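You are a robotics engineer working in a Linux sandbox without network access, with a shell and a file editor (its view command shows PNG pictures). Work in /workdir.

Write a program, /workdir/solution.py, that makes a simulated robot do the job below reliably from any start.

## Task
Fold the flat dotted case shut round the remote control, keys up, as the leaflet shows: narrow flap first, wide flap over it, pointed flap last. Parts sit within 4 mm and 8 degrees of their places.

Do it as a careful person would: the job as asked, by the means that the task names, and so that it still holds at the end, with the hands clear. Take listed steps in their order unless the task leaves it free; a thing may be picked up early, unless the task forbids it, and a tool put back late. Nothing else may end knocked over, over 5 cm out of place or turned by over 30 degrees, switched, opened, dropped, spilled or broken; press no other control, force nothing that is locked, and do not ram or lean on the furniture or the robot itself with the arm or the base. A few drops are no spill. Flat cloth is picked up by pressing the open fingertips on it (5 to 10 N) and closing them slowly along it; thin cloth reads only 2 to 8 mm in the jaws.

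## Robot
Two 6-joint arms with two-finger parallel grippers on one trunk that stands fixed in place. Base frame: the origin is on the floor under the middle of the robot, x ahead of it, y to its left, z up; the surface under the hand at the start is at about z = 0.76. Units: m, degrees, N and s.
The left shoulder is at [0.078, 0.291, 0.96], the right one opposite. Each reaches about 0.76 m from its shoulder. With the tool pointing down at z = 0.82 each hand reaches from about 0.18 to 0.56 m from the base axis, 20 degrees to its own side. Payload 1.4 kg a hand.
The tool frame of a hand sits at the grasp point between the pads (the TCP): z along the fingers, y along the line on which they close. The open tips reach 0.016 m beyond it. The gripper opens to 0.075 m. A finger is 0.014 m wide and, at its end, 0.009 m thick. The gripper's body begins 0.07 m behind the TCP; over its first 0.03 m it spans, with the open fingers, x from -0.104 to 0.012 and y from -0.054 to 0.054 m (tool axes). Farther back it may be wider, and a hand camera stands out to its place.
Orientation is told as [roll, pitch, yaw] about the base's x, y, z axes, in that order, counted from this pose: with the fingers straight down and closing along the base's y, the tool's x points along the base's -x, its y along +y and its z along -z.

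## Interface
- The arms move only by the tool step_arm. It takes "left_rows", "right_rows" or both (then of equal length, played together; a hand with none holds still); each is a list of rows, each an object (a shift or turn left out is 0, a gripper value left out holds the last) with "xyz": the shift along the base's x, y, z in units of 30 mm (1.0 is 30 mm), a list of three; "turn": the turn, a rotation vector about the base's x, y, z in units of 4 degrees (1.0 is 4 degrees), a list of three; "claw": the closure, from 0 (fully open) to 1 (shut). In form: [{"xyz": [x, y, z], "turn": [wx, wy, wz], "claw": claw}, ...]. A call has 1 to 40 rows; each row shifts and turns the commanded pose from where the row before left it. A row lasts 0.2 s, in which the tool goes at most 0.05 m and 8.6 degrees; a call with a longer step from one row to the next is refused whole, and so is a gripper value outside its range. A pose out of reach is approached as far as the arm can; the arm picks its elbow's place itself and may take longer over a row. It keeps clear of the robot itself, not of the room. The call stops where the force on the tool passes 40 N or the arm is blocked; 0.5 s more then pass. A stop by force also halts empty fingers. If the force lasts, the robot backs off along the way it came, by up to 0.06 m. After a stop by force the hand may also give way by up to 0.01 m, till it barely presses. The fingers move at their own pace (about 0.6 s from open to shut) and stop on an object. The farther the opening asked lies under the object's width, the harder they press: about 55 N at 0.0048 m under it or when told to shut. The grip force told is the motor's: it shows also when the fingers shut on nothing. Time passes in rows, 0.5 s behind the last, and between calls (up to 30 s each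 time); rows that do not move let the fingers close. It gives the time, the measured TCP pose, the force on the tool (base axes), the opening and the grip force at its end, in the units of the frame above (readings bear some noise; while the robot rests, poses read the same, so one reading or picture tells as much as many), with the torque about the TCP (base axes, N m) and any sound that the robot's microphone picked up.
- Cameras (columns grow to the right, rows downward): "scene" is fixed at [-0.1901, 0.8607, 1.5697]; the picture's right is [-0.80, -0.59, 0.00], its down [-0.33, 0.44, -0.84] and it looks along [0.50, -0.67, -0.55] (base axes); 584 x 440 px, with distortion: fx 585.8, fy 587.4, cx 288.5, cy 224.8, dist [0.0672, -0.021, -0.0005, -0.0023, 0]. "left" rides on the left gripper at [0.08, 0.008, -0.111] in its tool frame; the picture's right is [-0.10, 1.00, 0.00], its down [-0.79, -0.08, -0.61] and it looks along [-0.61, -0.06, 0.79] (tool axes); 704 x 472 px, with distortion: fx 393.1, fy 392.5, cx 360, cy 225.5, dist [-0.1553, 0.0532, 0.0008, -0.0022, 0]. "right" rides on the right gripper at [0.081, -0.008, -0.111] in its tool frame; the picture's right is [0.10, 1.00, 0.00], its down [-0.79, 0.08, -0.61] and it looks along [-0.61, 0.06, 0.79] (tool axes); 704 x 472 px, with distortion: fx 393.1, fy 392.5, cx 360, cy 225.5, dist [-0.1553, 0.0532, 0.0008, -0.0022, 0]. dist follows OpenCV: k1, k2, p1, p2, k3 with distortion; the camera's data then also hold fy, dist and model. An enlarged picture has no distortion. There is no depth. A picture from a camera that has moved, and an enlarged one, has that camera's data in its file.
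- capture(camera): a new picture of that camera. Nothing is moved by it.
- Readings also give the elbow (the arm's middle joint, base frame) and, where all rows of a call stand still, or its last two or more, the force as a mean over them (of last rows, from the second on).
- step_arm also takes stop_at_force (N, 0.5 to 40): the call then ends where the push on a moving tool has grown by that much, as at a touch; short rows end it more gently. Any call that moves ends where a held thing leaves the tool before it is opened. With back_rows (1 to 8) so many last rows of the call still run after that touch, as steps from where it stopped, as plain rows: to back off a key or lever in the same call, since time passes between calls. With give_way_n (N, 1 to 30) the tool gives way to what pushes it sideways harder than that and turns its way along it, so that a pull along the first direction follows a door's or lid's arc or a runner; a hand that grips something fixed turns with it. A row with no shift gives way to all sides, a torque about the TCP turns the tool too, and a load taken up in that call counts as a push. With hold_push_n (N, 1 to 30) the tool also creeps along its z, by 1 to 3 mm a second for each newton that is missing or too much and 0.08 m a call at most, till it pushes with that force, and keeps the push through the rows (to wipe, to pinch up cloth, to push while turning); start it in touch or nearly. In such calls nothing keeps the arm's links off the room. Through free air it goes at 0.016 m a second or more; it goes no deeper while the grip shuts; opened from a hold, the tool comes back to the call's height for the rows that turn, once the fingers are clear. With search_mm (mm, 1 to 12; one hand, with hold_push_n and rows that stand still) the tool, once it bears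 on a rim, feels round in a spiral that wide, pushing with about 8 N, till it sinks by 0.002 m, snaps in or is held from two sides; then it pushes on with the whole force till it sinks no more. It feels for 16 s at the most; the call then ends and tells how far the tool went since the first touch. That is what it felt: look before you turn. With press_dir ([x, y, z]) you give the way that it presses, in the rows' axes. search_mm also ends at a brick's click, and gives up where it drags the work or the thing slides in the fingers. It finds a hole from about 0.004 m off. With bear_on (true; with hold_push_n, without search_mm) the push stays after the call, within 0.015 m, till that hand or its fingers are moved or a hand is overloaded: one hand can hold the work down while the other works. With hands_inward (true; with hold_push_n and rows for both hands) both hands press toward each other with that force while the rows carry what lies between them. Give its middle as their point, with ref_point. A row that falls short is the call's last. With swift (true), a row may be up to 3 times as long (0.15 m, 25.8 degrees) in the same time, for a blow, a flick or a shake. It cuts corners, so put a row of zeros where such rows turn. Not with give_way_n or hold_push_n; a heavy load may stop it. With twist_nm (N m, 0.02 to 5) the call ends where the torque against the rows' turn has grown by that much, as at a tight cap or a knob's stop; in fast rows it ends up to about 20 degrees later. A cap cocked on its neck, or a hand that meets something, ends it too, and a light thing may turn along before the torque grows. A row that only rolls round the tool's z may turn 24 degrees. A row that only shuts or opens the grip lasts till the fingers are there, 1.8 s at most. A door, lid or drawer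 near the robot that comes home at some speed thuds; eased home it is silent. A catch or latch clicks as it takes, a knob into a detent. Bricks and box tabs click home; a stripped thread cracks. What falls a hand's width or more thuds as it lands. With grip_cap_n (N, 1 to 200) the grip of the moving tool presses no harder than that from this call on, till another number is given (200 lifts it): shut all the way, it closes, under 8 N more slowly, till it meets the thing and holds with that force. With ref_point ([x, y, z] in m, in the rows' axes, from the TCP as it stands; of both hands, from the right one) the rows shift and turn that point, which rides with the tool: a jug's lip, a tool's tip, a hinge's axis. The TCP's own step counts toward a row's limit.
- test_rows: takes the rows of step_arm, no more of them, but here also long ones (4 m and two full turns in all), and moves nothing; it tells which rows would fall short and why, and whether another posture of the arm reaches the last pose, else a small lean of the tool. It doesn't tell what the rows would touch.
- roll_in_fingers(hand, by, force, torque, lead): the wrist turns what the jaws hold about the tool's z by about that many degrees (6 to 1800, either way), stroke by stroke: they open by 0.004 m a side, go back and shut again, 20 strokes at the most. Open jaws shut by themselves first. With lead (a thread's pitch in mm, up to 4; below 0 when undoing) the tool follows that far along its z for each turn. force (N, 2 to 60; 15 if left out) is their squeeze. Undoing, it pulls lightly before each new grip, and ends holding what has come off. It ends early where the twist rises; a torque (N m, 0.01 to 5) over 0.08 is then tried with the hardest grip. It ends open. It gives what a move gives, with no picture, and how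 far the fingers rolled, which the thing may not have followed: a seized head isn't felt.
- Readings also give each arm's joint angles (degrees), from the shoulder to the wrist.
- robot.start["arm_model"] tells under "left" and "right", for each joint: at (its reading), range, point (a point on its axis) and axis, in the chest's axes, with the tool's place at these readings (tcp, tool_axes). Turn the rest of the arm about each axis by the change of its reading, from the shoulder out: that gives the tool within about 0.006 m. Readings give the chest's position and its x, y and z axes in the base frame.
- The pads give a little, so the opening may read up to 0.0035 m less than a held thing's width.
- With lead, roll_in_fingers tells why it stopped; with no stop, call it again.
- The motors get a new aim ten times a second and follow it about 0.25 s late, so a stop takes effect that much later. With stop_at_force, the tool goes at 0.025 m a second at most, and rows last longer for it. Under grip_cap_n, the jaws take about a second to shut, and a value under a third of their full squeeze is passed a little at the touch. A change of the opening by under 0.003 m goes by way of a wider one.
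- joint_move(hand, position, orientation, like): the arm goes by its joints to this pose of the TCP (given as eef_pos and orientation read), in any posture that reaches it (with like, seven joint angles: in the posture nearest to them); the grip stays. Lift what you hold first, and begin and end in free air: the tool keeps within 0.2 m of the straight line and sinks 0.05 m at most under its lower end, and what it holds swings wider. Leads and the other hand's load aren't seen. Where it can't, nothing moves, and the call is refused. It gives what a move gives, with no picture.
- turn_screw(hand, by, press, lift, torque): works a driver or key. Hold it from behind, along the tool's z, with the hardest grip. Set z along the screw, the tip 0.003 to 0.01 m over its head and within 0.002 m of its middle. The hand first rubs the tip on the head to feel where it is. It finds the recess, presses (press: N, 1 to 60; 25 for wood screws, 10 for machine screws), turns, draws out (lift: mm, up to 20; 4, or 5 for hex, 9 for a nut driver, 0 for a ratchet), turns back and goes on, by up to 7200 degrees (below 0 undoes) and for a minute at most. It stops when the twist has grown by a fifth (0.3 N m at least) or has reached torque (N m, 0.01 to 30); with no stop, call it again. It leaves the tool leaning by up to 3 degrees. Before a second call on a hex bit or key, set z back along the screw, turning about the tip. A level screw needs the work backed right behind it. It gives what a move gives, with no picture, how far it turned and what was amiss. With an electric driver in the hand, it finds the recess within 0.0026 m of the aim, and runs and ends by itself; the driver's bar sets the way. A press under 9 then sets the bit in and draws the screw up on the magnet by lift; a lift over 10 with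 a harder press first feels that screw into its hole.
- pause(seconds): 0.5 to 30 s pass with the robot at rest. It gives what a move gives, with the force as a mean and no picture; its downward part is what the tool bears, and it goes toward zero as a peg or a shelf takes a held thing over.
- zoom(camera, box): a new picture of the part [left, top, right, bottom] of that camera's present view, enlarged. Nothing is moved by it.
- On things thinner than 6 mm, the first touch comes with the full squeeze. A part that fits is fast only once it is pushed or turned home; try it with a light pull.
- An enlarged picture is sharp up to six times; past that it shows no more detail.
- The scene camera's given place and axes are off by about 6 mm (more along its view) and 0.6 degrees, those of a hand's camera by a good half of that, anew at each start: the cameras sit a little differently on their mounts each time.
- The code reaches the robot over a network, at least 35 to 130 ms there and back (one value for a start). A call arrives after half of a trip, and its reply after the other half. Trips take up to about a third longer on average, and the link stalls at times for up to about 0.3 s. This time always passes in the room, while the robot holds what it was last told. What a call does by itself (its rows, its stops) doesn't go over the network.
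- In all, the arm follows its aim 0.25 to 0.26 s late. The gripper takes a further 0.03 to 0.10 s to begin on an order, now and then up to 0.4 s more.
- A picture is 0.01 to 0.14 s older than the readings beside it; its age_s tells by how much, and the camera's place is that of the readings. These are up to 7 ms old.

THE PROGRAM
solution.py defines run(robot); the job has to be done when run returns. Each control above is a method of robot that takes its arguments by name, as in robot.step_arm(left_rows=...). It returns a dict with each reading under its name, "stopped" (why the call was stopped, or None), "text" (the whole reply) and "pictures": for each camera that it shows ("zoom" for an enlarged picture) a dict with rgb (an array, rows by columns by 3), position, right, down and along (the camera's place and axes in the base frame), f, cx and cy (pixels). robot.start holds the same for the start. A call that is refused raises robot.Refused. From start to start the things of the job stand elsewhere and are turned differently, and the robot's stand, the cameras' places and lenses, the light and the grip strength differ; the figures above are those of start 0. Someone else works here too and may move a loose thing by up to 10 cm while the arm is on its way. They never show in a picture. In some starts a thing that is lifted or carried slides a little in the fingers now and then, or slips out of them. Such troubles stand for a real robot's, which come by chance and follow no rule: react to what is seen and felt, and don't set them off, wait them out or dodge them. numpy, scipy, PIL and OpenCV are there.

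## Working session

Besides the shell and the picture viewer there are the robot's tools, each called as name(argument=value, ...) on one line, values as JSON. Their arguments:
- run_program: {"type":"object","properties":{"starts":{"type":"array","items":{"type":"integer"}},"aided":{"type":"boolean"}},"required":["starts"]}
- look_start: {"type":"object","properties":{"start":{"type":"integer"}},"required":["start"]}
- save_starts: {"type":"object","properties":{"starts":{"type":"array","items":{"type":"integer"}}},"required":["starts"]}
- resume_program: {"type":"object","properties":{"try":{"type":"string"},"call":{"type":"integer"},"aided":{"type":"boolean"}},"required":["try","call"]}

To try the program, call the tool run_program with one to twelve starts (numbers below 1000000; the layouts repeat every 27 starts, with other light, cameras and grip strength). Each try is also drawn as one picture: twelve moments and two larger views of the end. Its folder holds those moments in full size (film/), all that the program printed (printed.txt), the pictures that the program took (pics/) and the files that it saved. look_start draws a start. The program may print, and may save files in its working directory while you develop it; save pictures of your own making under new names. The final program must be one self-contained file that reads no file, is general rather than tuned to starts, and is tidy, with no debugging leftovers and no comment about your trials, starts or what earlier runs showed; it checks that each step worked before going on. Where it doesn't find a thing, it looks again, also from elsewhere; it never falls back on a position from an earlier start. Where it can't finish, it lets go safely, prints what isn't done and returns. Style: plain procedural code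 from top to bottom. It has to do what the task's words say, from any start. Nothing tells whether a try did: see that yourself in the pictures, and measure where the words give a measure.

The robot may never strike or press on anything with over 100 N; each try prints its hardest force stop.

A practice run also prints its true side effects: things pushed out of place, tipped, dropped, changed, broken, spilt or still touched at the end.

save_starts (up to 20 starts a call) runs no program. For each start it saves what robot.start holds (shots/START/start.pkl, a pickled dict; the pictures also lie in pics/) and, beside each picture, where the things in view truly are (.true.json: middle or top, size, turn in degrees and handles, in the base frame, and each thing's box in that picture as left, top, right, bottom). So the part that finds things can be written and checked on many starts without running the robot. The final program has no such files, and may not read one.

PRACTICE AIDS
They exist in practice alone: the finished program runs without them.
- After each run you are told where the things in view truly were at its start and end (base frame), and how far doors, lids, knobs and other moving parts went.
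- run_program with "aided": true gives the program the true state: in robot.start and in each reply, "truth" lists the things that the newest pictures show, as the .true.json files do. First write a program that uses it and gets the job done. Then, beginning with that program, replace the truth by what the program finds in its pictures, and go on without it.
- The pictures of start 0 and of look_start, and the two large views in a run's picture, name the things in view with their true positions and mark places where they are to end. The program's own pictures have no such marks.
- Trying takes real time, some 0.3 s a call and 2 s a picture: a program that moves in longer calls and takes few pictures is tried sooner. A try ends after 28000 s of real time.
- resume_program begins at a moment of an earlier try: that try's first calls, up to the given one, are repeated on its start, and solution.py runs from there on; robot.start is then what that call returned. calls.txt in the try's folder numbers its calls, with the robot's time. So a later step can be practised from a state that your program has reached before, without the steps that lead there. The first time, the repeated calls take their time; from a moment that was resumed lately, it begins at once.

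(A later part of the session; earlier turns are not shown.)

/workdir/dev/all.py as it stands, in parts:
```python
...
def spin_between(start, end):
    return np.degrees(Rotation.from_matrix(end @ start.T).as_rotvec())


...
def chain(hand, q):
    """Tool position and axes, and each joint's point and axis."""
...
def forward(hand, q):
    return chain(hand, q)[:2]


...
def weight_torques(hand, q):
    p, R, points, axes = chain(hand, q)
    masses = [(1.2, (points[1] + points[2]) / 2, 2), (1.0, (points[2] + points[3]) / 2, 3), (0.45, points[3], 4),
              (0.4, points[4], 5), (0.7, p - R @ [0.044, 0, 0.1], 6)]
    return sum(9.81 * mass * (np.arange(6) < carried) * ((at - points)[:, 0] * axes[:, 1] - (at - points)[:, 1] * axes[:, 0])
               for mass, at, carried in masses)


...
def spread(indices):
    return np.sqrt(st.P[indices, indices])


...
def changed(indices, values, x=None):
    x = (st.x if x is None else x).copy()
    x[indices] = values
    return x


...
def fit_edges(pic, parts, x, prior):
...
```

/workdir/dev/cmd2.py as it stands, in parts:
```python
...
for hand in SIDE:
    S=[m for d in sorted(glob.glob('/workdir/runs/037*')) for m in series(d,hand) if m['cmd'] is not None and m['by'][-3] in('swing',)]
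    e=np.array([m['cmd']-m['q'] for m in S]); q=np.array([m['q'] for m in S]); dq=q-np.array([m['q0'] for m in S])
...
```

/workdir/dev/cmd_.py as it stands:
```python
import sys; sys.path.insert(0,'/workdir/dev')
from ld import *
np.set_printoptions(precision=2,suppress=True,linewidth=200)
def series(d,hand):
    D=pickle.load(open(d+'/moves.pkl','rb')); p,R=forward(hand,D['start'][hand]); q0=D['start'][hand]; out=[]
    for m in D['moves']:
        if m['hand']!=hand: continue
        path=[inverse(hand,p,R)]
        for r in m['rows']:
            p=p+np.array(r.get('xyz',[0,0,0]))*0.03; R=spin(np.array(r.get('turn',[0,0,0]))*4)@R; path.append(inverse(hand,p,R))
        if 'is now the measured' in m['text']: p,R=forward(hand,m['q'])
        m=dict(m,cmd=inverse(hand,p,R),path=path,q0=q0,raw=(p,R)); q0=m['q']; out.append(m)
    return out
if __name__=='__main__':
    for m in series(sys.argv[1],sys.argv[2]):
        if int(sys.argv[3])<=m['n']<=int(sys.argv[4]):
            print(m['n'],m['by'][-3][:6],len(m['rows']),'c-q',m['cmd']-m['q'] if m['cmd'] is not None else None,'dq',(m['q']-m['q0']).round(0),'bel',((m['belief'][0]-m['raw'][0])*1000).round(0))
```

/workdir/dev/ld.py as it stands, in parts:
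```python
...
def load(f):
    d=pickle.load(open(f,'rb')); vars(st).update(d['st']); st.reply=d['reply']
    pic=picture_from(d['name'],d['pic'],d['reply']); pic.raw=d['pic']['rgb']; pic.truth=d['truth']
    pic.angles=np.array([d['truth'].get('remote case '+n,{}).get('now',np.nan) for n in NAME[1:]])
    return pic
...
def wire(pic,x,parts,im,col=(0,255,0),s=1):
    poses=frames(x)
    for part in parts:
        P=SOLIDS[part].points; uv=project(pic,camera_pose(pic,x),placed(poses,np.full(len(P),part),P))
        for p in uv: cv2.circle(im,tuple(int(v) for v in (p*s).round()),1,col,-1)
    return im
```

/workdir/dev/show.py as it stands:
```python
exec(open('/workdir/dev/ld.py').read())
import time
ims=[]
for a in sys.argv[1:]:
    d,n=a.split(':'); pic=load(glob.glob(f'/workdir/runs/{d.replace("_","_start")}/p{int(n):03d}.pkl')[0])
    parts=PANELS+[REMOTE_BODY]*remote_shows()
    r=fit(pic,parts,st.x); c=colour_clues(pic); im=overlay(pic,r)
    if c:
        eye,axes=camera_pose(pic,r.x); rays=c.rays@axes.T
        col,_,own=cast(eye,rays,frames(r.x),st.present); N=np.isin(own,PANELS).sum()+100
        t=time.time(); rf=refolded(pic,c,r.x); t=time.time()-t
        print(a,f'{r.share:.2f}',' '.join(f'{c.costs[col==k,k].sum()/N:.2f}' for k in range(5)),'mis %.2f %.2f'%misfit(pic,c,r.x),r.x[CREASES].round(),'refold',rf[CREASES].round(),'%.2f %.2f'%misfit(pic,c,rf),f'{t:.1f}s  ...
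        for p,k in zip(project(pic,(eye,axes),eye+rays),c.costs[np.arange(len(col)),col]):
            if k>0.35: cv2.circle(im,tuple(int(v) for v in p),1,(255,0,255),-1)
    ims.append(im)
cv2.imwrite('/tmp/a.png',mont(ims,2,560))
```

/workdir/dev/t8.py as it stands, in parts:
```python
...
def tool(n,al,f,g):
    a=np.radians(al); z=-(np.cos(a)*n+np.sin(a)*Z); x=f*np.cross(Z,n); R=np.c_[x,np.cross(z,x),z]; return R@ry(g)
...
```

View /tmp/a.png

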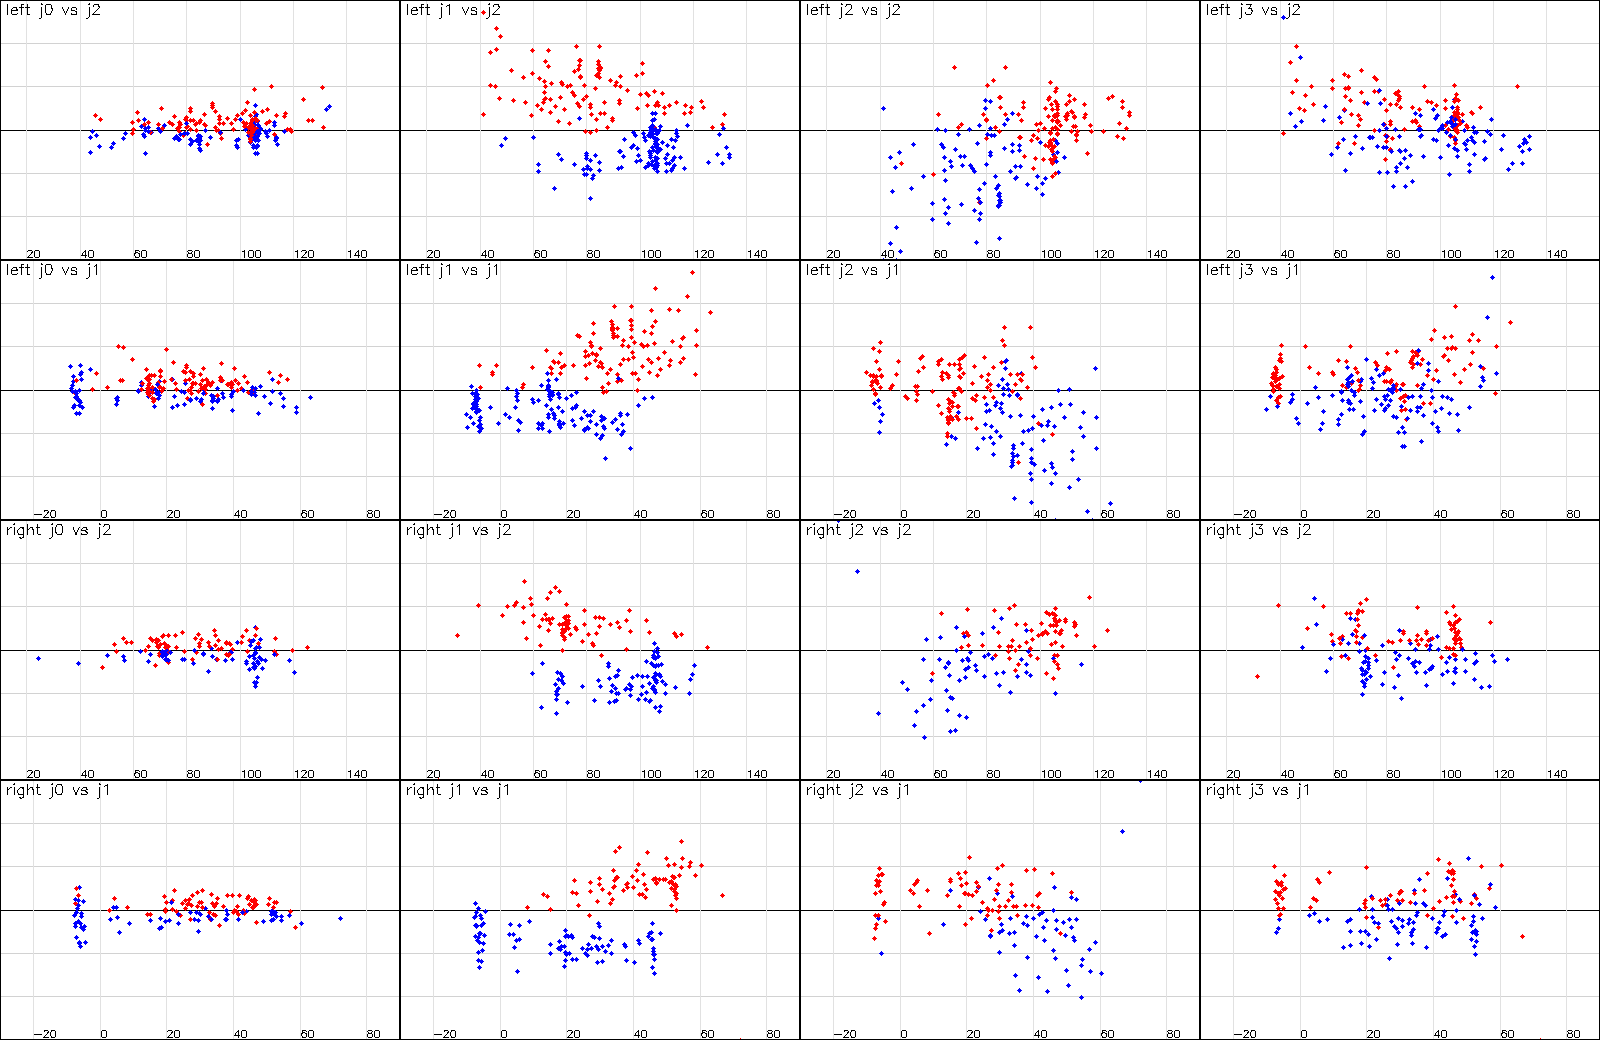

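```bash
cd /workdir; cat > dev/cmd3.py <<'E'
import sys; sys.path.insert(0,'/workdir/dev')
from cmd_ import *
def play_state(S,w):
    """-1..1: where in its dead band each joint should be, by a play operator on the commanded path"""
    y=None; out=[]
    for m in S:
        for c in m['path']:
            if c is None: continue
            y=c.copy() if y is None else np.clip(y,c-w,c+w)
        out.append((c-y)/w if c is not None else 0*w)
    return out
def Jinv(hand,q):
    p,R,pts,ax=chain(hand,q); J=np.vstack([np.radians(np.cross(ax,p-pts)).T*1000,R.T@ax.T]); return np.linalg.inv(J)
if __name__=='__main__':
  for d in sorted(glob.glob('/workdir/runs/'+sys.argv[1]+'*')):
    for hand in SIDE:
        S=series(d,hand)
        if any('is now the measured' in m['text'] for m in S): S=S[:[('is now the measured' in m['text']) for m in S].index(True)]
        s=play_state(S,JOINT_PLAY); I=[i for i,m in enumerate(S) if m['cmd'] is not None and m['by'][-3]=='swing']
        if len(I)<15: continue
        e=np.array([S[i]['cmd']-S[i]['q'] for i in I]); res=[]
        for use in ('w','wc','wcb','wcg'):
            A=[]
            for i in I:
                cols=[np.diag(s[i])]
                if 'c' in use: cols.append(-Jinv(hand,S[i]['q']))
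                if 'b' in use: cols.append(np.eye(6))
                if 'g' in use: cols.append(np.diag(weight_torques(hand,S[i]['q']))[:,1:5])
                A.append(np.hstack(cols))
            A=np.vstack(A); x=np.linalg.lstsq(A,e.ravel(),rcond=1e-4)[0]; r=(e.ravel()-A@x).reshape(-1,6); res.append(r.std(0))
            if use=='wc': xx=x
        print(d[-7:],hand[0],len(I),'w',xx[:6],'dp',xx[6:9].round(1),'dR',xx[9:]); print('     ',*res)
E
python3 dev/cmd3.py 037
```

```text
start20 l 56 w [0.17 0.57 0.43 0.35 0.27 0.34] dp [ 0.5  1.9 -1.2] dR [ 0.    0.04 -0.21]
      [0.25 0.29 0.43 0.38 0.19 0.23] [0.24 0.27 0.38 0.35 0.18 0.22] [0.24 0.27 0.37 0.35 0.18 0.22] [0.24 0.27 0.38 0.33 0.17 0.22]
start20 r 26 w [0.18 0.75 0.43 0.2  0.28 0.31] dp [-1.1  0.1 -0.2] dR [-0.02 -0.03 -0.15]
      [0.19 0.35 0.54 0.37 0.14 0.2 ] [0.2  0.32 0.45 0.34 0.15 0.19] [0.2  0.31 0.41 0.34 0.15 0.2 ] [0.21 0.32 0.43 0.33 0.15 0.2 ]
start22 l 37 w [0.19 0.61 0.45 0.29 0.31 0.29] dp [ 0.1 -0.8  0.5] dR [-0.19  0.15  0.01]
      [0.18 0.31 0.44 0.38 0.28 0.2 ] [0.18 0.26 0.39 0.35 0.2  0.2 ] [0.18 0.26 0.39 0.34 0.2  0.2 ] [0.18 0.26 0.39 0.34 0.2  0.2 ]
start23 l 48 w [0.14 0.71 0.48 0.35 0.33 0.26] dp [-1. -0.  0.] dR [-0.04 -0.09  0.12]
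      [0.14 0.33 0.55 0.39 0.13 0.24] [0.13 0.28 0.48 0.33 0.14 0.22] [0.15 0.28 0.45 0.29 0.15 0.22] [0.16 0.27 0.45 0.28 0.14 0.22]
start23 r 35 w [0.13 0.56 0.34 0.32 0.29 0.28] dp [-0.3  0.3 -0.6] dR [ 0.09 -0.06  0.05]
      [0.18 0.25 0.36 0.32 0.16 0.26] [0.18 0.21 0.33 0.28 0.17 0.27] [0.18 0.2  0.32 0.28 0.18 0.27] [0.18 0.2  0.32 0.27 0.17 0.27]
start25 l 41 w [0.22 0.76 0.45 0.17 0.29 0.26] dp [-1.8  0.1  0.3] dR [-0.15 -0.23  0.09]
      [0.18 0.49 0.8  0.61 0.22 0.27] [0.18 0.36 0.54 0.36 0.2  0.24] [0.21 0.35 0.49 0.31 0.2  0.25] [0.21 0.37 0.52 0.34 0.18 0.25]
start25 r 37 w [0.13 0.67 0.4  0.2  0.32 0.29] dp [0.1 0.3 0.1] dR [0.05 0.08 0.03]
      [0.2  0.28 0.36 0.28 0.25 0.26] [0.19 0.27 0.37 0.3  0.23 0.25] [0.19 0.26 0.35 0.28 0.24 0.25] [0.19 0.26 0.37 0.29 0.22 0.25]
start26 l 83 w [0.2  0.63 0.42 0.27 0.36 0.23] dp [-2.3  0.6  0.3] dR [-0.11  0.11  0.22]
      [0.17 0.39 0.6  0.37 0.22 0.23] [0.19 0.36 0.53 0.32 0.22 0.25] [0.19 0.34 0.5  0.31 0.23 0.25] [0.19 0.36 0.54 0.31 0.17 0.25]
start26 r 47 w [0.14 0.6  0.32 0.4  0.25 0.23] dp [ 1.8 -1.1 -0.1] dR [0.1  0.21 0.13]
      [0.18 0.6  0.93 0.7  0.13 0.2 ] [0.15 0.47 0.55 0.47 0.15 0.19] [0.14 0.4  0.45 0.4  0.13 0.18] [0.14 0.39 0.47 0.4  0.12 0.19]
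```

```bash
cd /workdir; cat > dev/cmd4.py <<'E'
import sys; sys.path.insert(0,'/workdir/dev')
from cmd3 import *
for d in sorted(glob.glob('/workdir/runs/'+sys.argv[1]+'*')):
    for hand in SIDE:
        S=series(d,hand)
        if any('is now the measured' in m['text'] for m in S): S=S[:[('is now the measured' in m['text']) for m in S].index(True)]
        s=np.array(play_state(S,JOINT_PLAY)); I=[i for i,m in enumerate(S) if m['cmd'] is not None and m['by'][-3]=='glide' and abs(m['F'][2])<2.5]
        if len(I)<10: continue
        e=np.array([S[i]['cmd']-S[i]['q'] for i in I]); sl=s[I]
        w=(e*sl).sum(0)/(sl*sl).sum(0)
        c=np.array([np.linalg.norm(forward(hand,S[i]['cmd']-JOINT_PLAY*s[i])[0]-forward(hand,S[i]['q'])[0]) for i in I])*1000
        bel=np.array([np.linalg.norm(S[i]['belief'][0]-S[i]['raw'][0]) for i in range(len(S)) if S[i]['by'][-3]=='nudge'])*1000
        print(d[-7:],hand[0],len(I),'w',w,'res',(e-JOINT_PLAY*sl).std(0),'cart med/90/max',np.percentile(c,[50,90,100]).round(1),'belief err',np.percentile(bel,[50,90,100]).round(1))
E
python3 dev/cmd4.py 037; python3 dev/show.py 037_24:23 037_26:25 037_26:45 037_26:100
```

```text
start20 l 43 w [0.27 0.69 0.4  0.34 0.32 0.4 ] res [0.21 0.23 0.31 0.29 0.19 0.2 ] cart med/90/max [3.3 4.6 5.6] belief err [1.3 1.3 7.9]
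start20 r 20 w [0.21 0.83 0.19 0.14 0.15 0.3 ] res [0.17 0.33 0.58 0.4  0.2  0.19] cart med/90/max [4.1 6.3 9.3] belief err [3.3 7.3 9.4]
start22 l 34 w [0.24 0.76 0.21 0.22 0.23 0.31] res [0.17 0.27 0.53 0.4  0.26 0.22] cart med/90/max [2.3 4.9 6.2] belief err [2.4 4.8 5.2]
start23 l 33 w [0.19 0.84 0.27 0.26 0.29 0.27] res [0.12 0.32 0.5  0.39 0.2  0.17] cart med/90/max [3.  4.7 9. ] belief err [ 5.5 12.  12.4]
start23 r 26 w [0.15 0.74 0.43 0.42 0.22 0.27] res [0.14 0.35 0.28 0.3  0.18 0.2 ] cart med/90/max [3.4 6.1 7.3] belief err [ 5.4  8.7 10.8]
start25 l 36 w [0.21 0.81 0.34 0.15 0.16 0.23] res [0.12 0.57 0.82 0.56 0.25 0.23] cart med/90/max [3.9 6.3 8. ] belief err [ 3.9  8.7 11.1]
start25 r 37 w [0.18 0.79 0.43 0.23 0.29 0.26] res [0.14 0.29 0.39 0.68 0.38 0.24] cart med/90/max [ 2.5  6.1 26.9] belief err [5.5 6.6 8.2]
start26 l 49 w [0.23 0.72 0.38 0.24 0.15 0.22] res [0.17 0.27 0.42 0.4  0.21 0.25] cart med/90/max [2.9 5.2 6.2] belief err [4.3 7.9 9.1]
037_24:23 0.97 0.01 0.00 0.02 0.00 0.00 mis 0.02 0.01 [13. 14. 13. 13. 13. 14. 14.] refold [16.  4. 13. 13. 13. 14. 14.] 0.01 0.00 0.5s true [13. 14. 13. 14. 14. 14. 14.]
037_26:25 0.00 0.00 0.00 0.00 0.00 0.00 mis 0.00 0.00 [14. 14. 14. 14. 14. 13. 14.] refold [14. 14. 14. 14. 14. 13. 14.] 0.00 0.00 0.3s true [14. 14. 14. 14. 14. 14. 14.]
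037_26:45 0.00 0.00 0.00 0.00 0.00 0.00 mis 0.00 0.00 [14. 14. 14. 14. 14. 14. 14.] refold [14. 14. 14. 14. 14. 14. 14.] 0.00 0.00 0.3s true [14. 14. 14. 14. 14. 14. 14.]
037_26:100 0.19 0.47 0.07 0.03 0.27 0.00 mis 0.19 0.55 [12. 13. 11. 14. 14. 12. 14.] refold [ 4. 12.  7. 18.  0.  8. 18.] 0.18 0.54 1.2s true [13. 14. 10. 14. 13. 13. 14.]
```

View /tmp/a.png

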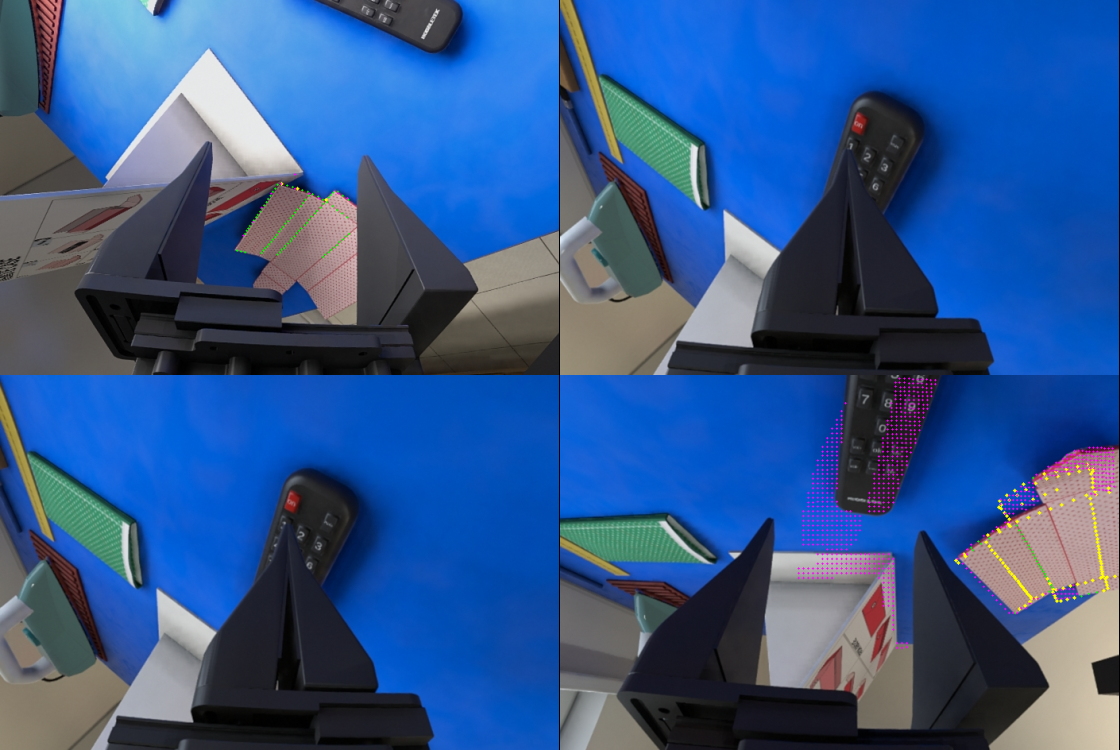

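```bash
cd /workdir; python3 - <<'E'
import sys; sys.path.insert(0,'dev')
from cmd_ import *
for n in (98,100,108):
    pic=load(f'runs/037_start26/p{n:03d}.pkl'); d=pickle.load(open(f'runs/037_start26/p{n:03d}.pkl','rb'))
    print(n,pic.q,np.delete(st.reply['right_joint angles'],2),d['pic'].get('age_s'),st.reply['right_eef_pos'],pic.eye, pic.tool[0]+pic.tool[1]@[0.081,-0.008,-0.111])
print(st.x[OFFSET['right']],spread(OFFSET['right']),st.x[SAG['right']],spread(SAG['right']))
for m in series('runs/037_start26','right'):
    if m['n'] in (99,107): print(m['text'][-900:]); print(np.array([a for a in m['path']]))
E
```

```text
98 [ 15.65  31.49  92.96  33.62  92.64 -88.53] [ 15.7  31.5  93.   33.6  92.6 -88.6] 0.041 [0.5378, -0.2197, 0.8747] [ 0.52 -0.3   0.98] [ 0.52 -0.3   0.98]
100 [ 10.15  72.26  24.28  77.88  68.24 -67.23] [ 10.2  72.   24.8  77.6  68.3 -67.2] 0.028 [0.5759, -0.1833, 0.8281] [ 0.57 -0.3   0.9 ] [ 0.57 -0.3   0.9 ]
108 [ 10.23  66.82  31.41  72.3   68.82 -66.86] [ 10.2  67.   31.1  72.5  68.8 -66.9] 0.042 [0.5843, -0.1827, 0.845] [ 0.57 -0.3   0.92] [ 0.57 -0.3   0.92]
[ 1.02 -1.36  0.57 -2.79  0.12  4.52] [0.23 0.46 0.61 0.31 0.17 0.25] [0.   0.06 0.04 0.5  0.94 0.  ] [0.01 0.02 0.08 0.31 0.49 0.3 ]
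time_s: 297.8
left_eef_pos: [0.2432, 0.3835, 1.0026]
left_orientation: [0.6, -0.7, -1.4]
left_force: [-0.6, 0.5, 0.2]
left_moment: [0.0, 0.04, 0.03]
left_grip_width: 0.0747
left_gripper_force: 0.0
left_joint angles: [-19.7, -7.3, 0.0, 106.2, 80.2, 90.3, -21.1]
left_elbow: [0.0458, 0.2952, 1.2223]
right_eef_pos: [0.5759, -0.1833, 0.8281]
right_orientation: [3.3, -22.2, 77.8]
right_force: [-0.8, -0.5, -0.1]
right_moment: [0.01, 0.03, 0.0]
right_grip_width: 0.0661
right_gripper_force: 0.1
right_joint angles: [10.2, 72.0, 0.0, 24.8, 77.6, 68.3, -67.2]
right_elbow: [0.3294, -0.2536, 1.0397]
right joints allow a turn about the tool's z of: [0.0, -50.0]
chest position: [0.0001, 0.0001, 0.9599]
chest axes: [[1.0, 0.0, 0.0], [0.0, 1.0, 0.0], [0.0, 0.0, 1.0]]
[[ 15.49  31.85  93.06  33.56  92.32 -88.74]
 [ 15.53  31.97  92.74  34.08  92.38 -88.3 ]
 [ 14.97  35.66  86.41  38.09  89.92 -86.16]
 [ 14.42  39.36  80.07  42.09  87.46 -84.02]
 [ 13.86  43.06  73.74  46.09  85.   -81.88]
 [ 13.3   46.76  67.41  50.09  82.55 -79.75]
 [ 12.75  50.46  61.09  54.09  80.09 -77.61]
 [ 12.19  54.16  54.77  58.09  77.63 -75.47]
 [ 11.63  57.87  48.45  62.08  75.17 -73.34]
 [ 11.07  61.58  42.14  66.07  72.72 -71.2 ]
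 [ 10.52  65.28  35.85  70.05  70.26 -69.06]
 [  9.96  68.96  29.6   74.01  67.8  -66.93]
 [  9.96  68.96  29.6   74.01  67.8  -66.93]]
time_s: 329.3
left_eef_pos: [0.243, 0.3835, 1.0026]
left_orientation: [0.7, -0.7, -1.4]
left_force: [0.3, 0.5, 0.3]
left_moment: [-0.01, 0.01, 0.0]
left_grip_width: 0.0747
left_gripper_force: 0.0
left_joint angles: [-19.7, -7.3, 0.0, 106.2, 80.2, 90.3, -21.1]
left_elbow: [0.0458, 0.2952, 1.2223]
right_eef_pos: [0.5843, -0.1827, 0.845]
right_orientation: [-0.7, -23.1, 79.0]
right_force: [0.8, 0.3, 0.3]
right_moment: [0.01, 0.0, -0.01]
right_grip_width: 0.0659
right_gripper_force: 0.0
right_joint angles: [10.2, 67.0, 0.0, 31.1, 72.5, 68.8, -66.9]
right_elbow: [0.3196, -0.2531, 1.0665]
right joints allow a turn about the tool's z of: [10.0, -50.0]
chest position: [0.0001, 0.0001, 0.9599]
chest axes: [[1.0, 0.0, 0.0], [0.0, 1.0, 0.0], [0.0, 0.0, 1.0]]
[[ 11.96  38.41  79.12  46.13  87.75 -11.64]
 [ 11.68  42.22  72.8   50.49  85.88 -18.78]
 [ 11.45  45.9   66.88  53.67  83.43 -25.75]
 [ 11.21  49.57  61.    56.82  80.96 -32.72]
 [ 10.97  53.21  55.17  59.94  78.49 -39.69]
 [ 10.72  56.82  49.42  63.01  76.   -46.65]
 [ 10.47  60.38  43.78  66.03  73.49 -53.61]
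 [ 10.21  63.85  38.33  68.94  70.98 -60.57]
 [  9.95  67.16  33.23  71.68  68.46 -67.52]
 [  9.95  67.16  33.23  71.68  68.46 -67.52]]
```

```bash
cd /workdir; python3 - <<'E'
import sys; sys.path.insert(0,'dev')
from cmd_ import *
from scipy.optimize import minimize
ims=[]
for n in (100,102,108):
    pic=load(f'runs/037_start26/p{n:03d}.pkl')
    print(n,pic.q, weight_torques('right',pic.q))
    im=wire(pic,st.x,PANELS+[REMOTE_BODY,LEAFLET_BODY],pic.raw[...,::-1].copy()); ims.append(im)
    best=[]
    for a,b in product((-4,-2,0,2,4),repeat=2):
        P=st.P.copy(); P[JITTER,JITTER]=np.square([0.005]*3+[3]*3)
        r=fit_edges(pic,PANELS+[REMOTE_BODY],changed(JITTER[3:5],[a,b]),P); best.append((r.met.sum(),r.share,r.x[JITTER]*[1e3,1e3,1e3,1,1,1]))
    print(max(best,key=lambda b:b[0]))
cv2.imwrite('/tmp/a.png',np.hstack(ims[:2]))
E
```

```text
100 [ 10.15  72.26  24.28  77.88  68.24 -67.23] [ 0.   12.92  5.15  0.12  0.17  0.  ]
(np.int64(159), np.float64(0.9190751445086706), array([10.56,  0.86, 22.32, -2.35, -2.6 , -4.89]))
102 [ 26.9   27.35  90.77  56.64  70.36 -75.54] [0.   8.77 5.03 0.11 0.15 0.  ]
(np.int64(169), np.float64(0.9135135135135135), array([ -8.11,  -5.92, -10.11,   1.39,   2.56,   3.58]))
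108 [ 10.23  66.82  31.41  72.3   68.82 -66.86] [ 0.   12.75  5.25  0.2   0.16 -0.  ]
(np.int64(166), np.float64(0.9171270718232044), array([-0.93,  0.35,  2.09, -0.24, -0.14, -0.53]))
```

View /tmp/a.png

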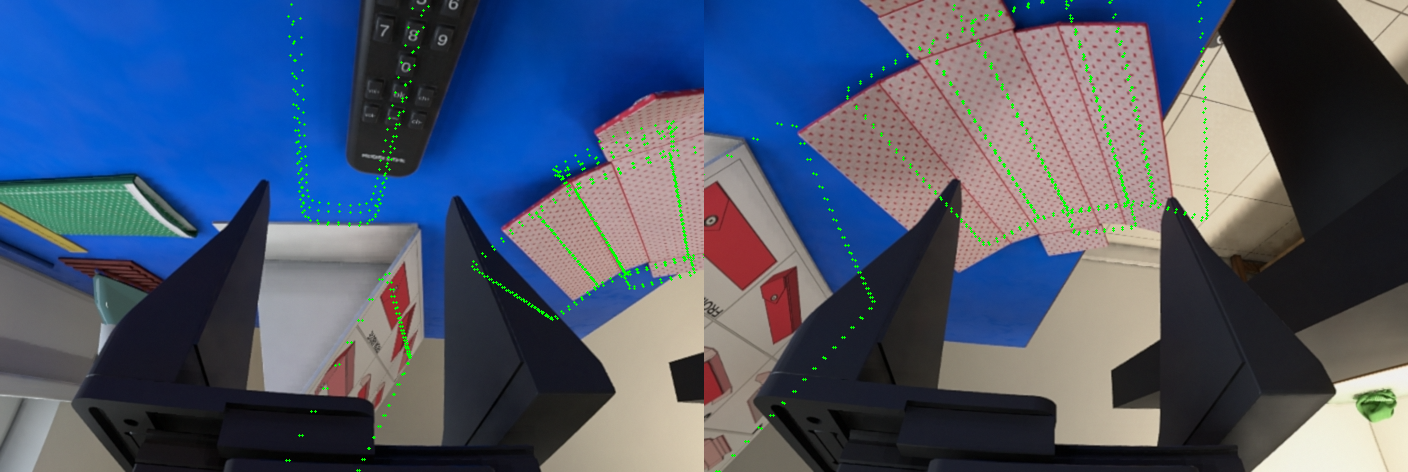

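```bash
cd /workdir; sed -n '96,108p' runs/037_start26/calls.txt; ls runs/037_start26/pics | sed -n '60,80p' | tr '\n' ' '; python3 - <<'E'
import sys; sys.path.insert(0,'dev')
from cmd_ import *
np.set_printoptions(precision=4)
for n in (98,100,102,104,106,108):
    pic=load(f'runs/037_start26/p{n:03d}.pkl'); d=pickle.load(open(f'runs/037_start26/p{n:03d}.pkl','rb'))
    print(n,d['pic'].get('age_s'),(pic.eye-pic.tool[0])@pic.tool[1], spin_between(np.eye(3),pic.tool[1].T@pic.axes), st.reply['time_s'])
E
```

```text
96 280.7 s capture
97 292.7 s step_arm
98 292.8 s capture
99 297.8 s step_arm
100 297.8 s capture
101 308.5 s step_arm
102 308.5 s capture
103 319.3 s step_arm
104 319.3 s capture
105 324.2 s step_arm
106 324.3 s capture
107 329.3 s step_arm
108 329.4 s capture
084_right.png 086_right.json 086_right.png 088_right.json 088_right.png 091_right.json 091_right.png 093_right.json 093_right.png 095_right.json 095_right.png 098_right.json 098_right.png 100_right.json 100_right.png 102_right.json 102_right.png 105_right.json 105_right.png 107_right.json 107_right.png 98 0.041 [ 0.0802 -0.0093 -0.1112] [-30.4505 -27.7081  80.9779] 292.7
100 0.028 [ 0.0793 -0.0091 -0.1111] [-30.3793 -27.7465  80.9591] 297.8
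102 0.05 [ 0.0805 -0.0084 -0.1109] [-30.5233 -27.5409  81.1367] 308.5
104 0.024 [ 0.0791 -0.0086 -0.1112] [-30.5743 -27.7524  80.9819] 319.3
106 0.025 [ 0.0789 -0.0083 -0.1112] [-30.5611 -27.7504  80.9892] 324.2
108 0.042 [ 0.0798 -0.009  -0.1108] [-30.5258 -27.61    81.0327] 329.3
```

```bash
cd /workdir; dev/L 037_start25 | sed -n '/> push narrow side/,/> push short/p' | sed 's/,762,/,/; s/,t0//g' | awk '/^  #/{if(p)print p; p=$1" "$2$3" "$5" "$6" "$7" "$8" "$13" F"$17$18$19; next} /~/{p=p" "$0; next} {if(p)print p; p=""; print}END{print p}' | tr -s ' ' | cut -c1-135 | grep -v '^#[0-9]* [lr][0-9]* [^~]*$'
```

```text
#187 t933 > push narrow side 86.0 0.005
#190 case r True 0.92 n82 mis 0.05 f2 E 44 65 91 28 9 10 14 c 417,-18,53 r 1.7,0.8,3.3,0.4 | T 45 65 90 30 0 10 13 c 426,-22,52 r 2,0,4
 plan fold the narrow side: right ease 1.00 cost 0.26 q [19. 55. 73. 47. 69. 59.]
#192 r2 45 65 90 30 426,-22,52 F[0.-0. ~ [ 0.3045 -0.7935 1.989 ] 0.4
#193 r2 45 65 90 30 426,-22,52 F[1.0.0.] ~ [-0.338 -0.1356 -1.4824] 0.3
#194 r2 45 65 90 30 426,-22,52 F[0.-0. ~ [-1.4768 -1.3923 -1.3339] 0.8
#195 r2 47 65 90 30 426,-22,52 F[0.-0. ~ [-0.9994 -1.5553 -2.5422] 1.1
#196 r2 53 65 90 30 426,-22,52 F[-0.-1.-1.] ~ [-0.5888 -1.5791 -2.5717] 1.4
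#197 r2 67 65 90 30 426,-21,52 F[1.-0. ~ [ 0.7609 -0.0321 2.1301] 2.1
#198 r2 70 65 90 30 426,-21,52 F[1.0. ~ [ 0.407 -1.0482 -0.036 ] 2.2
#199 r2 81 65 90 30 426,-21,52 F[-0.-1.-0.] ~ [0.9695 0.2017 1.576 ] 2.8
#200 r2 83 65 90 30 426,-21,52 F[2.-0. ~ [ 1.3941 -1.5299 1.128 ] 2.8
#201 r2 89 65 90 30 426,-21,52 F[1.-0. ~ [-0.6934 0.6457 -1.7636] 3.1
#202 r2 89 65 90 30 426,-21,52 F[0.0.0.] ~ [-1.4412 6.229 -1.3206] 2.8
#205 case r True 0.92 n106 mis 0.03 f3 E 87 66 89 32 8 10 14 c 415,-16,53 r 1.7,0.8,3.2,0.4 | T 89 65 90 30 0 10 13 c 426,-21,52 r 1,-0
#205 t985 > carry wide flap 88.0
#207 case r True 0.95 n61 mis 0.04 f2 E 88 65 89 32 8 9 14 c 416,-17,53 r 1.7,0.8,3.2,0.4 | T 89 65 90 30 0 10 13 c 426,-21,52 r 1,-0,4
 plan lead the wide flap: right ease 1.00 cost 0.40 q [ 25. 44. 75. 51. 53. -18.]
#209 r2 89 65 90 30 426,-21,52 F[-0.-0.-0.] ~ [-0.0124 -0.7164 1.2682] 0.8
#210 r2 89 65 90 30 426,-21,52 F[0.-1. ~ [ 0.8468 -0.2212 1.4491] 1.0
#211 r2 89 65 90 30 426,-21,52 F[1.1. ~ [ 0.5745 -0.8232 -0.3327] 1.1
 miss(case axes) [ 2.2522 -2.6224 1.9309]
#217 case r True 0.82 n110 mis 0.08 f8 E 87 68 89 4 8 10 13 c 420,-17,53 r 1.7,0.8,3.2,0.4 | T 89 66 87 6 0 10 13 c 428,-22,52 r 2,0,4,
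#217 t1032 > push narrow flap 176.51740905169544 0.012
#220 case l True 0.90 n111 mis 0.02 f2 E 86 69 88 4 5 10 11 c 420,-17,53 r 1.7,0.8,3.2,0.4 | T 89 66 87 6 0 10 13 c 428,-22,52 r 2,0,4,
 plan fold the narrow flap: left ease 1.00 cost 0.17 q [41. 56. 55. 59. 91. 4.]
#222 l2 89 66 87 6 428,-22,52 F[0.-1. ~ [ 0.9493 0.5665 -0.8785] 0.4
#223 l2 91 69 87 6 428,-22,52 F[-0.-1.0.] ~ [ 0.4582 -0.0173 -0.1182] 0.8
 miss(case axes) [-1.5072 0.2283 -0.8632]
#225 l2 94 82 87 6 428,-22,52 F[-0.-1.0.] ~ [-1.6372 -0.875 2.62 ] 0.6
#226 l2 94 82 87 6 428,-22,52 F[1.-1. ~ [-0.3121 -2.2548 3.1873] 1.2
#227 l2 96 88 87 6 428,-22,52 F[1.-1. ~ [-0.1791 -1.1984 -0.1216] 1.2
#228 l2 96 88 87 6 428,-22,52 F[-1.2.-0.] ~ [ 0.0341 3.2164 -5.1517] 0.3
#233 case l True 0.78 n111 mis 0.05 f4 E 94 89 88 3 3 10 12 c 419,-18,53 r 1.7,0.8,3.2,0.4 | T 96 88 87 6 0 9 13 c 428,-22,52 r 2,0,4,1
#233 t1086 > push wide flap 178.17306410604616 0.012
#235 case l True 1.00 n42 mis 0.02 f1 E 94 89 88 3 3 10 12 c 419,-18,53 r 1.7,0.8,3.2,0.4 | T 96 88 87 6 0 9 13 c 428,-22,52 r 2,0,4,1
 plan fold the wide flap: left ease 1.00 cost 0.17 q [ 48. 32. 93. 44. 92. -79.]
#237 l2 96 88 87 6 428,-22,52 F[1.0.0.] ~ [ 0.088 -1.485 4.4609] 2.1
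#238 l2 96 88 87 6 428,-22,52 F[1.-0. ~ [0.5741 0.941 0.249 ] 1.9
#239 l2 96 88 87 6 428,-22,52 F[-0.0.1.] ~ [0.1938 2.2685 0.3094] 3.1
 miss(case axes) [-1.9417 -0.7234 1.6767]
#241 l2 96 88 96 70 428,-22,52 F[0.-1. ~ [-0.293 -4.8222 5.3631] 1.1
#242 l2 96 87 96 84 428,-22,52 F[-1.-1.2.] ~ [ 0.106 -2.7517 2.2292] 1.4
#243 l2 96 87 96 84 428,-22,52 F[1.-2. ~ [ 0.093 -2.6555 2.2624] 1.6
#244 l2 97 86 94 86 428,-22,52 F[0.-0. ~ [ 1.6144 6.4802 -6.1246] 0.7
#247 case l True 0.95 n75 mis 0.03 f3 E 94 89 94 86 3 10 12 c 420,-16,53 r 1.7,0.8,3.2,0.4 | T 97 86 94 86 0 9 13 c 428,-22,52 r 2,0,4,
#247 t1123 > squeeze
#249 case l True 0.79 n37 mis 0.02 f1 E 94 89 94 86 3 10 12 c 420,-17,53 r 1.7,0.8,3.2,0.4 | T 97 86 94 86 0 9 13 c 428,-22,52 r 2,0,4,
 plan squeeze the sides: left ease 1.00 cost 0.00 q [ 46. 56. 61. 63. 90. -81.]
#251 l2 97 86 94 86 428,-22,52 F[0.-1. ~ [1.7485 0.5321 0.9946] 0.4
#252 l2 97 86 94 86 428,-22,52 F[2.-1. ~ [ 1.1675 -1.3988 1.6684] 0.8
#253 l2 97 86 94 86 428,-22,52 F[2.-0. ~ [-0.6616 -0.6631 -1.0604] 0.8
#254 l2 97 86 94 86 428,-22,52 F[0.-1. ~ [-0.2048 -0.558 -1.1176] 0.7
#255 l2 97 86 94 86 428,-22,52 F[0.-0. ~ [ 0.0012 -1.3854 3.8106] 0.9
#256 l2 97 86 94 86 428,-22,52 F[1.-0. ~ [-0.3131 -3.2692 2.958 ] 1.6
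 miss(case axes) [-0.3247 -8.172 6.7151]
#264 case l True 0.95 n79 mis 0.03 f2 E 94 89 92 88 3 10 12 c 425,-19,54 r 1.7,0.8,3.2,0.4 | T 99 84 92 89 0 9 12 c 434,-25,53 r 2,1,4,
#264 t1165 > push short end 60 0.005
```

```bash
cd /workdir; ls; ls src dev; wc -l src/*.py; cat src/p3_motion.py
```

```text
dev
pics
runs
shots
solution.py
src
start0
dev:
C
L
S
__pycache__
all.py
build.py
cmd2.py
cmd3.py
cmd4.py
cmd_.py
data.py
ed.py
exp.py
fits.pkl
found.pkl
hook.py
inhand.py
ld.py
leaf.py
lib.py
mont.py
multi.py
places.py
plot.py
pushes.py
regress.py
remfit.py
show.py
src_backup_033
src_backup_036
state.pkl
state2.pkl
state3.pkl
state4.pkl
t1.py
t10.py
t11.py
t12.py
t13.py
t14.py
t2.py
t3.py
t4.py
t5.py
t6.py
t7.py
t8.py
t9.py
table.py
top.py
views.py
vis.py
wrapper.py

src:
p1_model.py
p2_vision.py
p3_motion.py
p4_plan.py
p5_steps.py
p6_main.py
  268 src/p1_model.py
  383 src/p2_vision.py
  134 src/p3_motion.py
  344 src/p4_plan.py
  408 src/p5_steps.py
  201 src/p6_main.py
 1738 total
# ---------------------------------------------------------------- moving

def start_up(robot):
    st.robot, st.reply = robot, robot.start
    st.x, st.P = np.zeros(len(STEP)), np.eye(len(STEP))
    st.present, st.remote_in, st.holding, st.glimpse, st.seen_by, st.arm = [], False, None, None, None, {}
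    st.bare, st.free = np.zeros(MAP.shape[:2], bool), np.zeros(MAP.shape[:2], np.float32)
    assume(CREASES, 13.5, [4, 1.5, 4, 1.5, 1.5, 2, 1.5])
    assume(MOUNT["scene"], 0, [0.005, 0.005, 0.009, 0.5, 0.5, 0.5])
    for hand in SIDE:
        assume(MOUNT[hand], 0, [0.0022, 0.0022, 0.004, 0.25, 0.25, 0.25])
        assume(OFFSET[hand], 0, [1.8, 2.2, 2.2, 2.8, 1.8, 2.0])
        assume(SAG[hand], [0, 0.03, 0.03, 0.6, 0.4, 0], [0.01, 0.08, 0.08, 0.35, 0.6, 0.3])
        st.arm[hand] = SimpleNamespace(lead=np.array([-JOINT_PLAY, JOINT_PLAY]), way=np.zeros(6, int), finger_fits=0,
                                       command=forward(hand, read_joints(hand, st.reply)))


def joints_now(hand):
    q = read_joints(hand, st.reply)
    return q + joint_error(hand, q, st.x)


def tool_now(hand):
    return forward(hand, joints_now(hand))


def opening_now(hand):
    return st.reply[hand + "_grip_width"]


def play_rows(hand, rows, **options):
    """Send the rows. False where the arm stopped short of their end."""
    for first in range(0, len(rows), 40):
        st.reply = st.robot.step_arm(**{hand + "_rows": rows[first:first + 40]}, **options)
        if st.reply["stopped"] or "out of reach" in st.reply["text"]:
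            st.arm[hand].command = forward(hand, read_joints(hand, st.reply))
            return False
    return True


def rows_to(hand, q):
    """Rows that take the commanded pose to these joint readings."""
    arm = st.arm[hand]
    p, R = forward(hand, q)
    shift, turn = p - arm.command[0], spin_between(arm.command[1], R)
    n = int(max(norm(shift) / 0.045, norm(turn) / 8)) + 1
    arm.command = p, R
    return [{"xyz": list(shift / n / 0.03), "turn": list(turn / n / 4)} for _ in range(n)]


def reading_for(hand, q):
    return q - joint_error(hand, q - joint_error(hand, q, st.x), st.x)


def follow(hand, path, free=True, opening=None, **options):
    """Run through these true joint angles, leading each joint by its friction in the way that it turns."""
    arm, rows, each = st.arm[hand], [], np.arange(6)
    before = start = read_joints(hand, st.reply)
    for q in path:
        q = reading_for(hand, q)
        way = np.where(abs(q - before) > 0.02, q > before, arm.way)
        if ((way != arm.way) & (abs(q - before) > 0.12)).any() and len(path) > 1:
            rows += rows_to(hand, before + arm.lead[way, each])
        rows += rows_to(hand, q + arm.lead[way, each])
        arm.way, before = way, q
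    if opening is not None:
        rows[0]["claw"] = claw_for(opening)
    done = play_rows(hand, rows + [{}], **options)
    if done and free:
        miss = (read_joints(hand, st.reply) - before) * (abs(before - start) > 1)
        arm.command = forward(hand, before + arm.lead[arm.way, each] + miss * (abs(miss) > 0.9))
        arm.lead[arm.way, each] -= 0.25 * miss.clip(-0.5, 0.5)
        arm.lead = arm.lead.clip([-JOINT_PLAY - 0.7, JOINT_PLAY - 0.7], [-JOINT_PLAY + 0.7, JOINT_PLAY + 0.7])
    return done


def between(start, end, step, turn):
    vector = spin_between(start[1], end[1])
    n = int(max(norm(end[0] - start[0]) / step, norm(vector) / turn)) + 1
    return [(start[0] + (end[0] - start[0]) * k / n, spin(vector * k / n) @ start[1]) for k in range(1, n + 1)]


def glide(hand, poses, step=0.012, turn=5, **options):
    """Move the tool through these poses on straight lines."""
    poses = [tool_now(hand)] + list(poses)
    path = [inverse(hand, *pose) for a, b in zip(poses, poses[1:]) for pose in between(a, b, step, turn)]
    if any(q is None for q in path):
        raise Trouble("a move is out of reach")
    return follow(hand, path, **options)


def nudge(hand, pose):
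    """A small step of the fingertips to the pose that also makes up for what they are off by. The shoulder
    sticks most, so it is left at rest where the wrist is bent enough to stand in for it."""
    arm, q = st.arm[hand], joints_now(hand)
    p, R, points, axes = chain(hand, q)
    tip = p + R[:, 2] * TIP
    effect = np.vstack([np.radians(np.cross(axes, tip - points)).T, axes.T * 0.0006])
    effect[:, 1] *= abs(q[3] + 14) < 25
    wish = np.r_[pose[0] + pose[1][:, 2] * TIP - tip, spin_between(R, pose[1]) * 0.0006]
    turn = 0.9 * np.linalg.solve(effect.T @ effect + 1e-7 * np.eye(6), effect.T @ wish)
    read = read_joints(hand, st.reply)
    command = np.clip(read_command(hand), read + arm.lead[0] - 0.4, read + arm.lead[1] + 0.4) + turn
    command[1] = read[1] + turn[1] + np.interp(turn[1], (-0.15, 0.15), arm.lead[:, 1])
    arm.way = np.where(abs(turn) > 0.05, turn > 0, arm.way)
    play_rows(hand, rows_to(hand, command) + [{}])


def read_command(hand):
    q = inverse(hand, *st.arm[hand].command)
    return read_joints(hand, st.reply) if q is None else q


def settle(hand, pose, within=0.0013):
    for _ in range(5):
        if norm(tool_now(hand)[0] - pose[0]) > within:
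            nudge(hand, pose)


def claw_for(opening):
    return float(np.clip(1 - opening / MAX_OPENING, 0, 1))


def set_jaws(hand, opening, force=200):
    play_rows(hand, [{"claw": claw_for(opening)}] * (5 if force < 200 else 2), grip_cap_n=force)


def swing(hand, q, opening=None):
    """Go to these joint angles on a straight line in joint space."""
    start = joints_now(hand)
    n = int(max(abs(q - start).max() / 7, norm(forward(hand, q)[0] - forward(hand, start)[0]) / 0.035)) + 1
    return follow(hand, [start + (q - start) * k / n for k in range(1, n + 1)], opening=opening)
```

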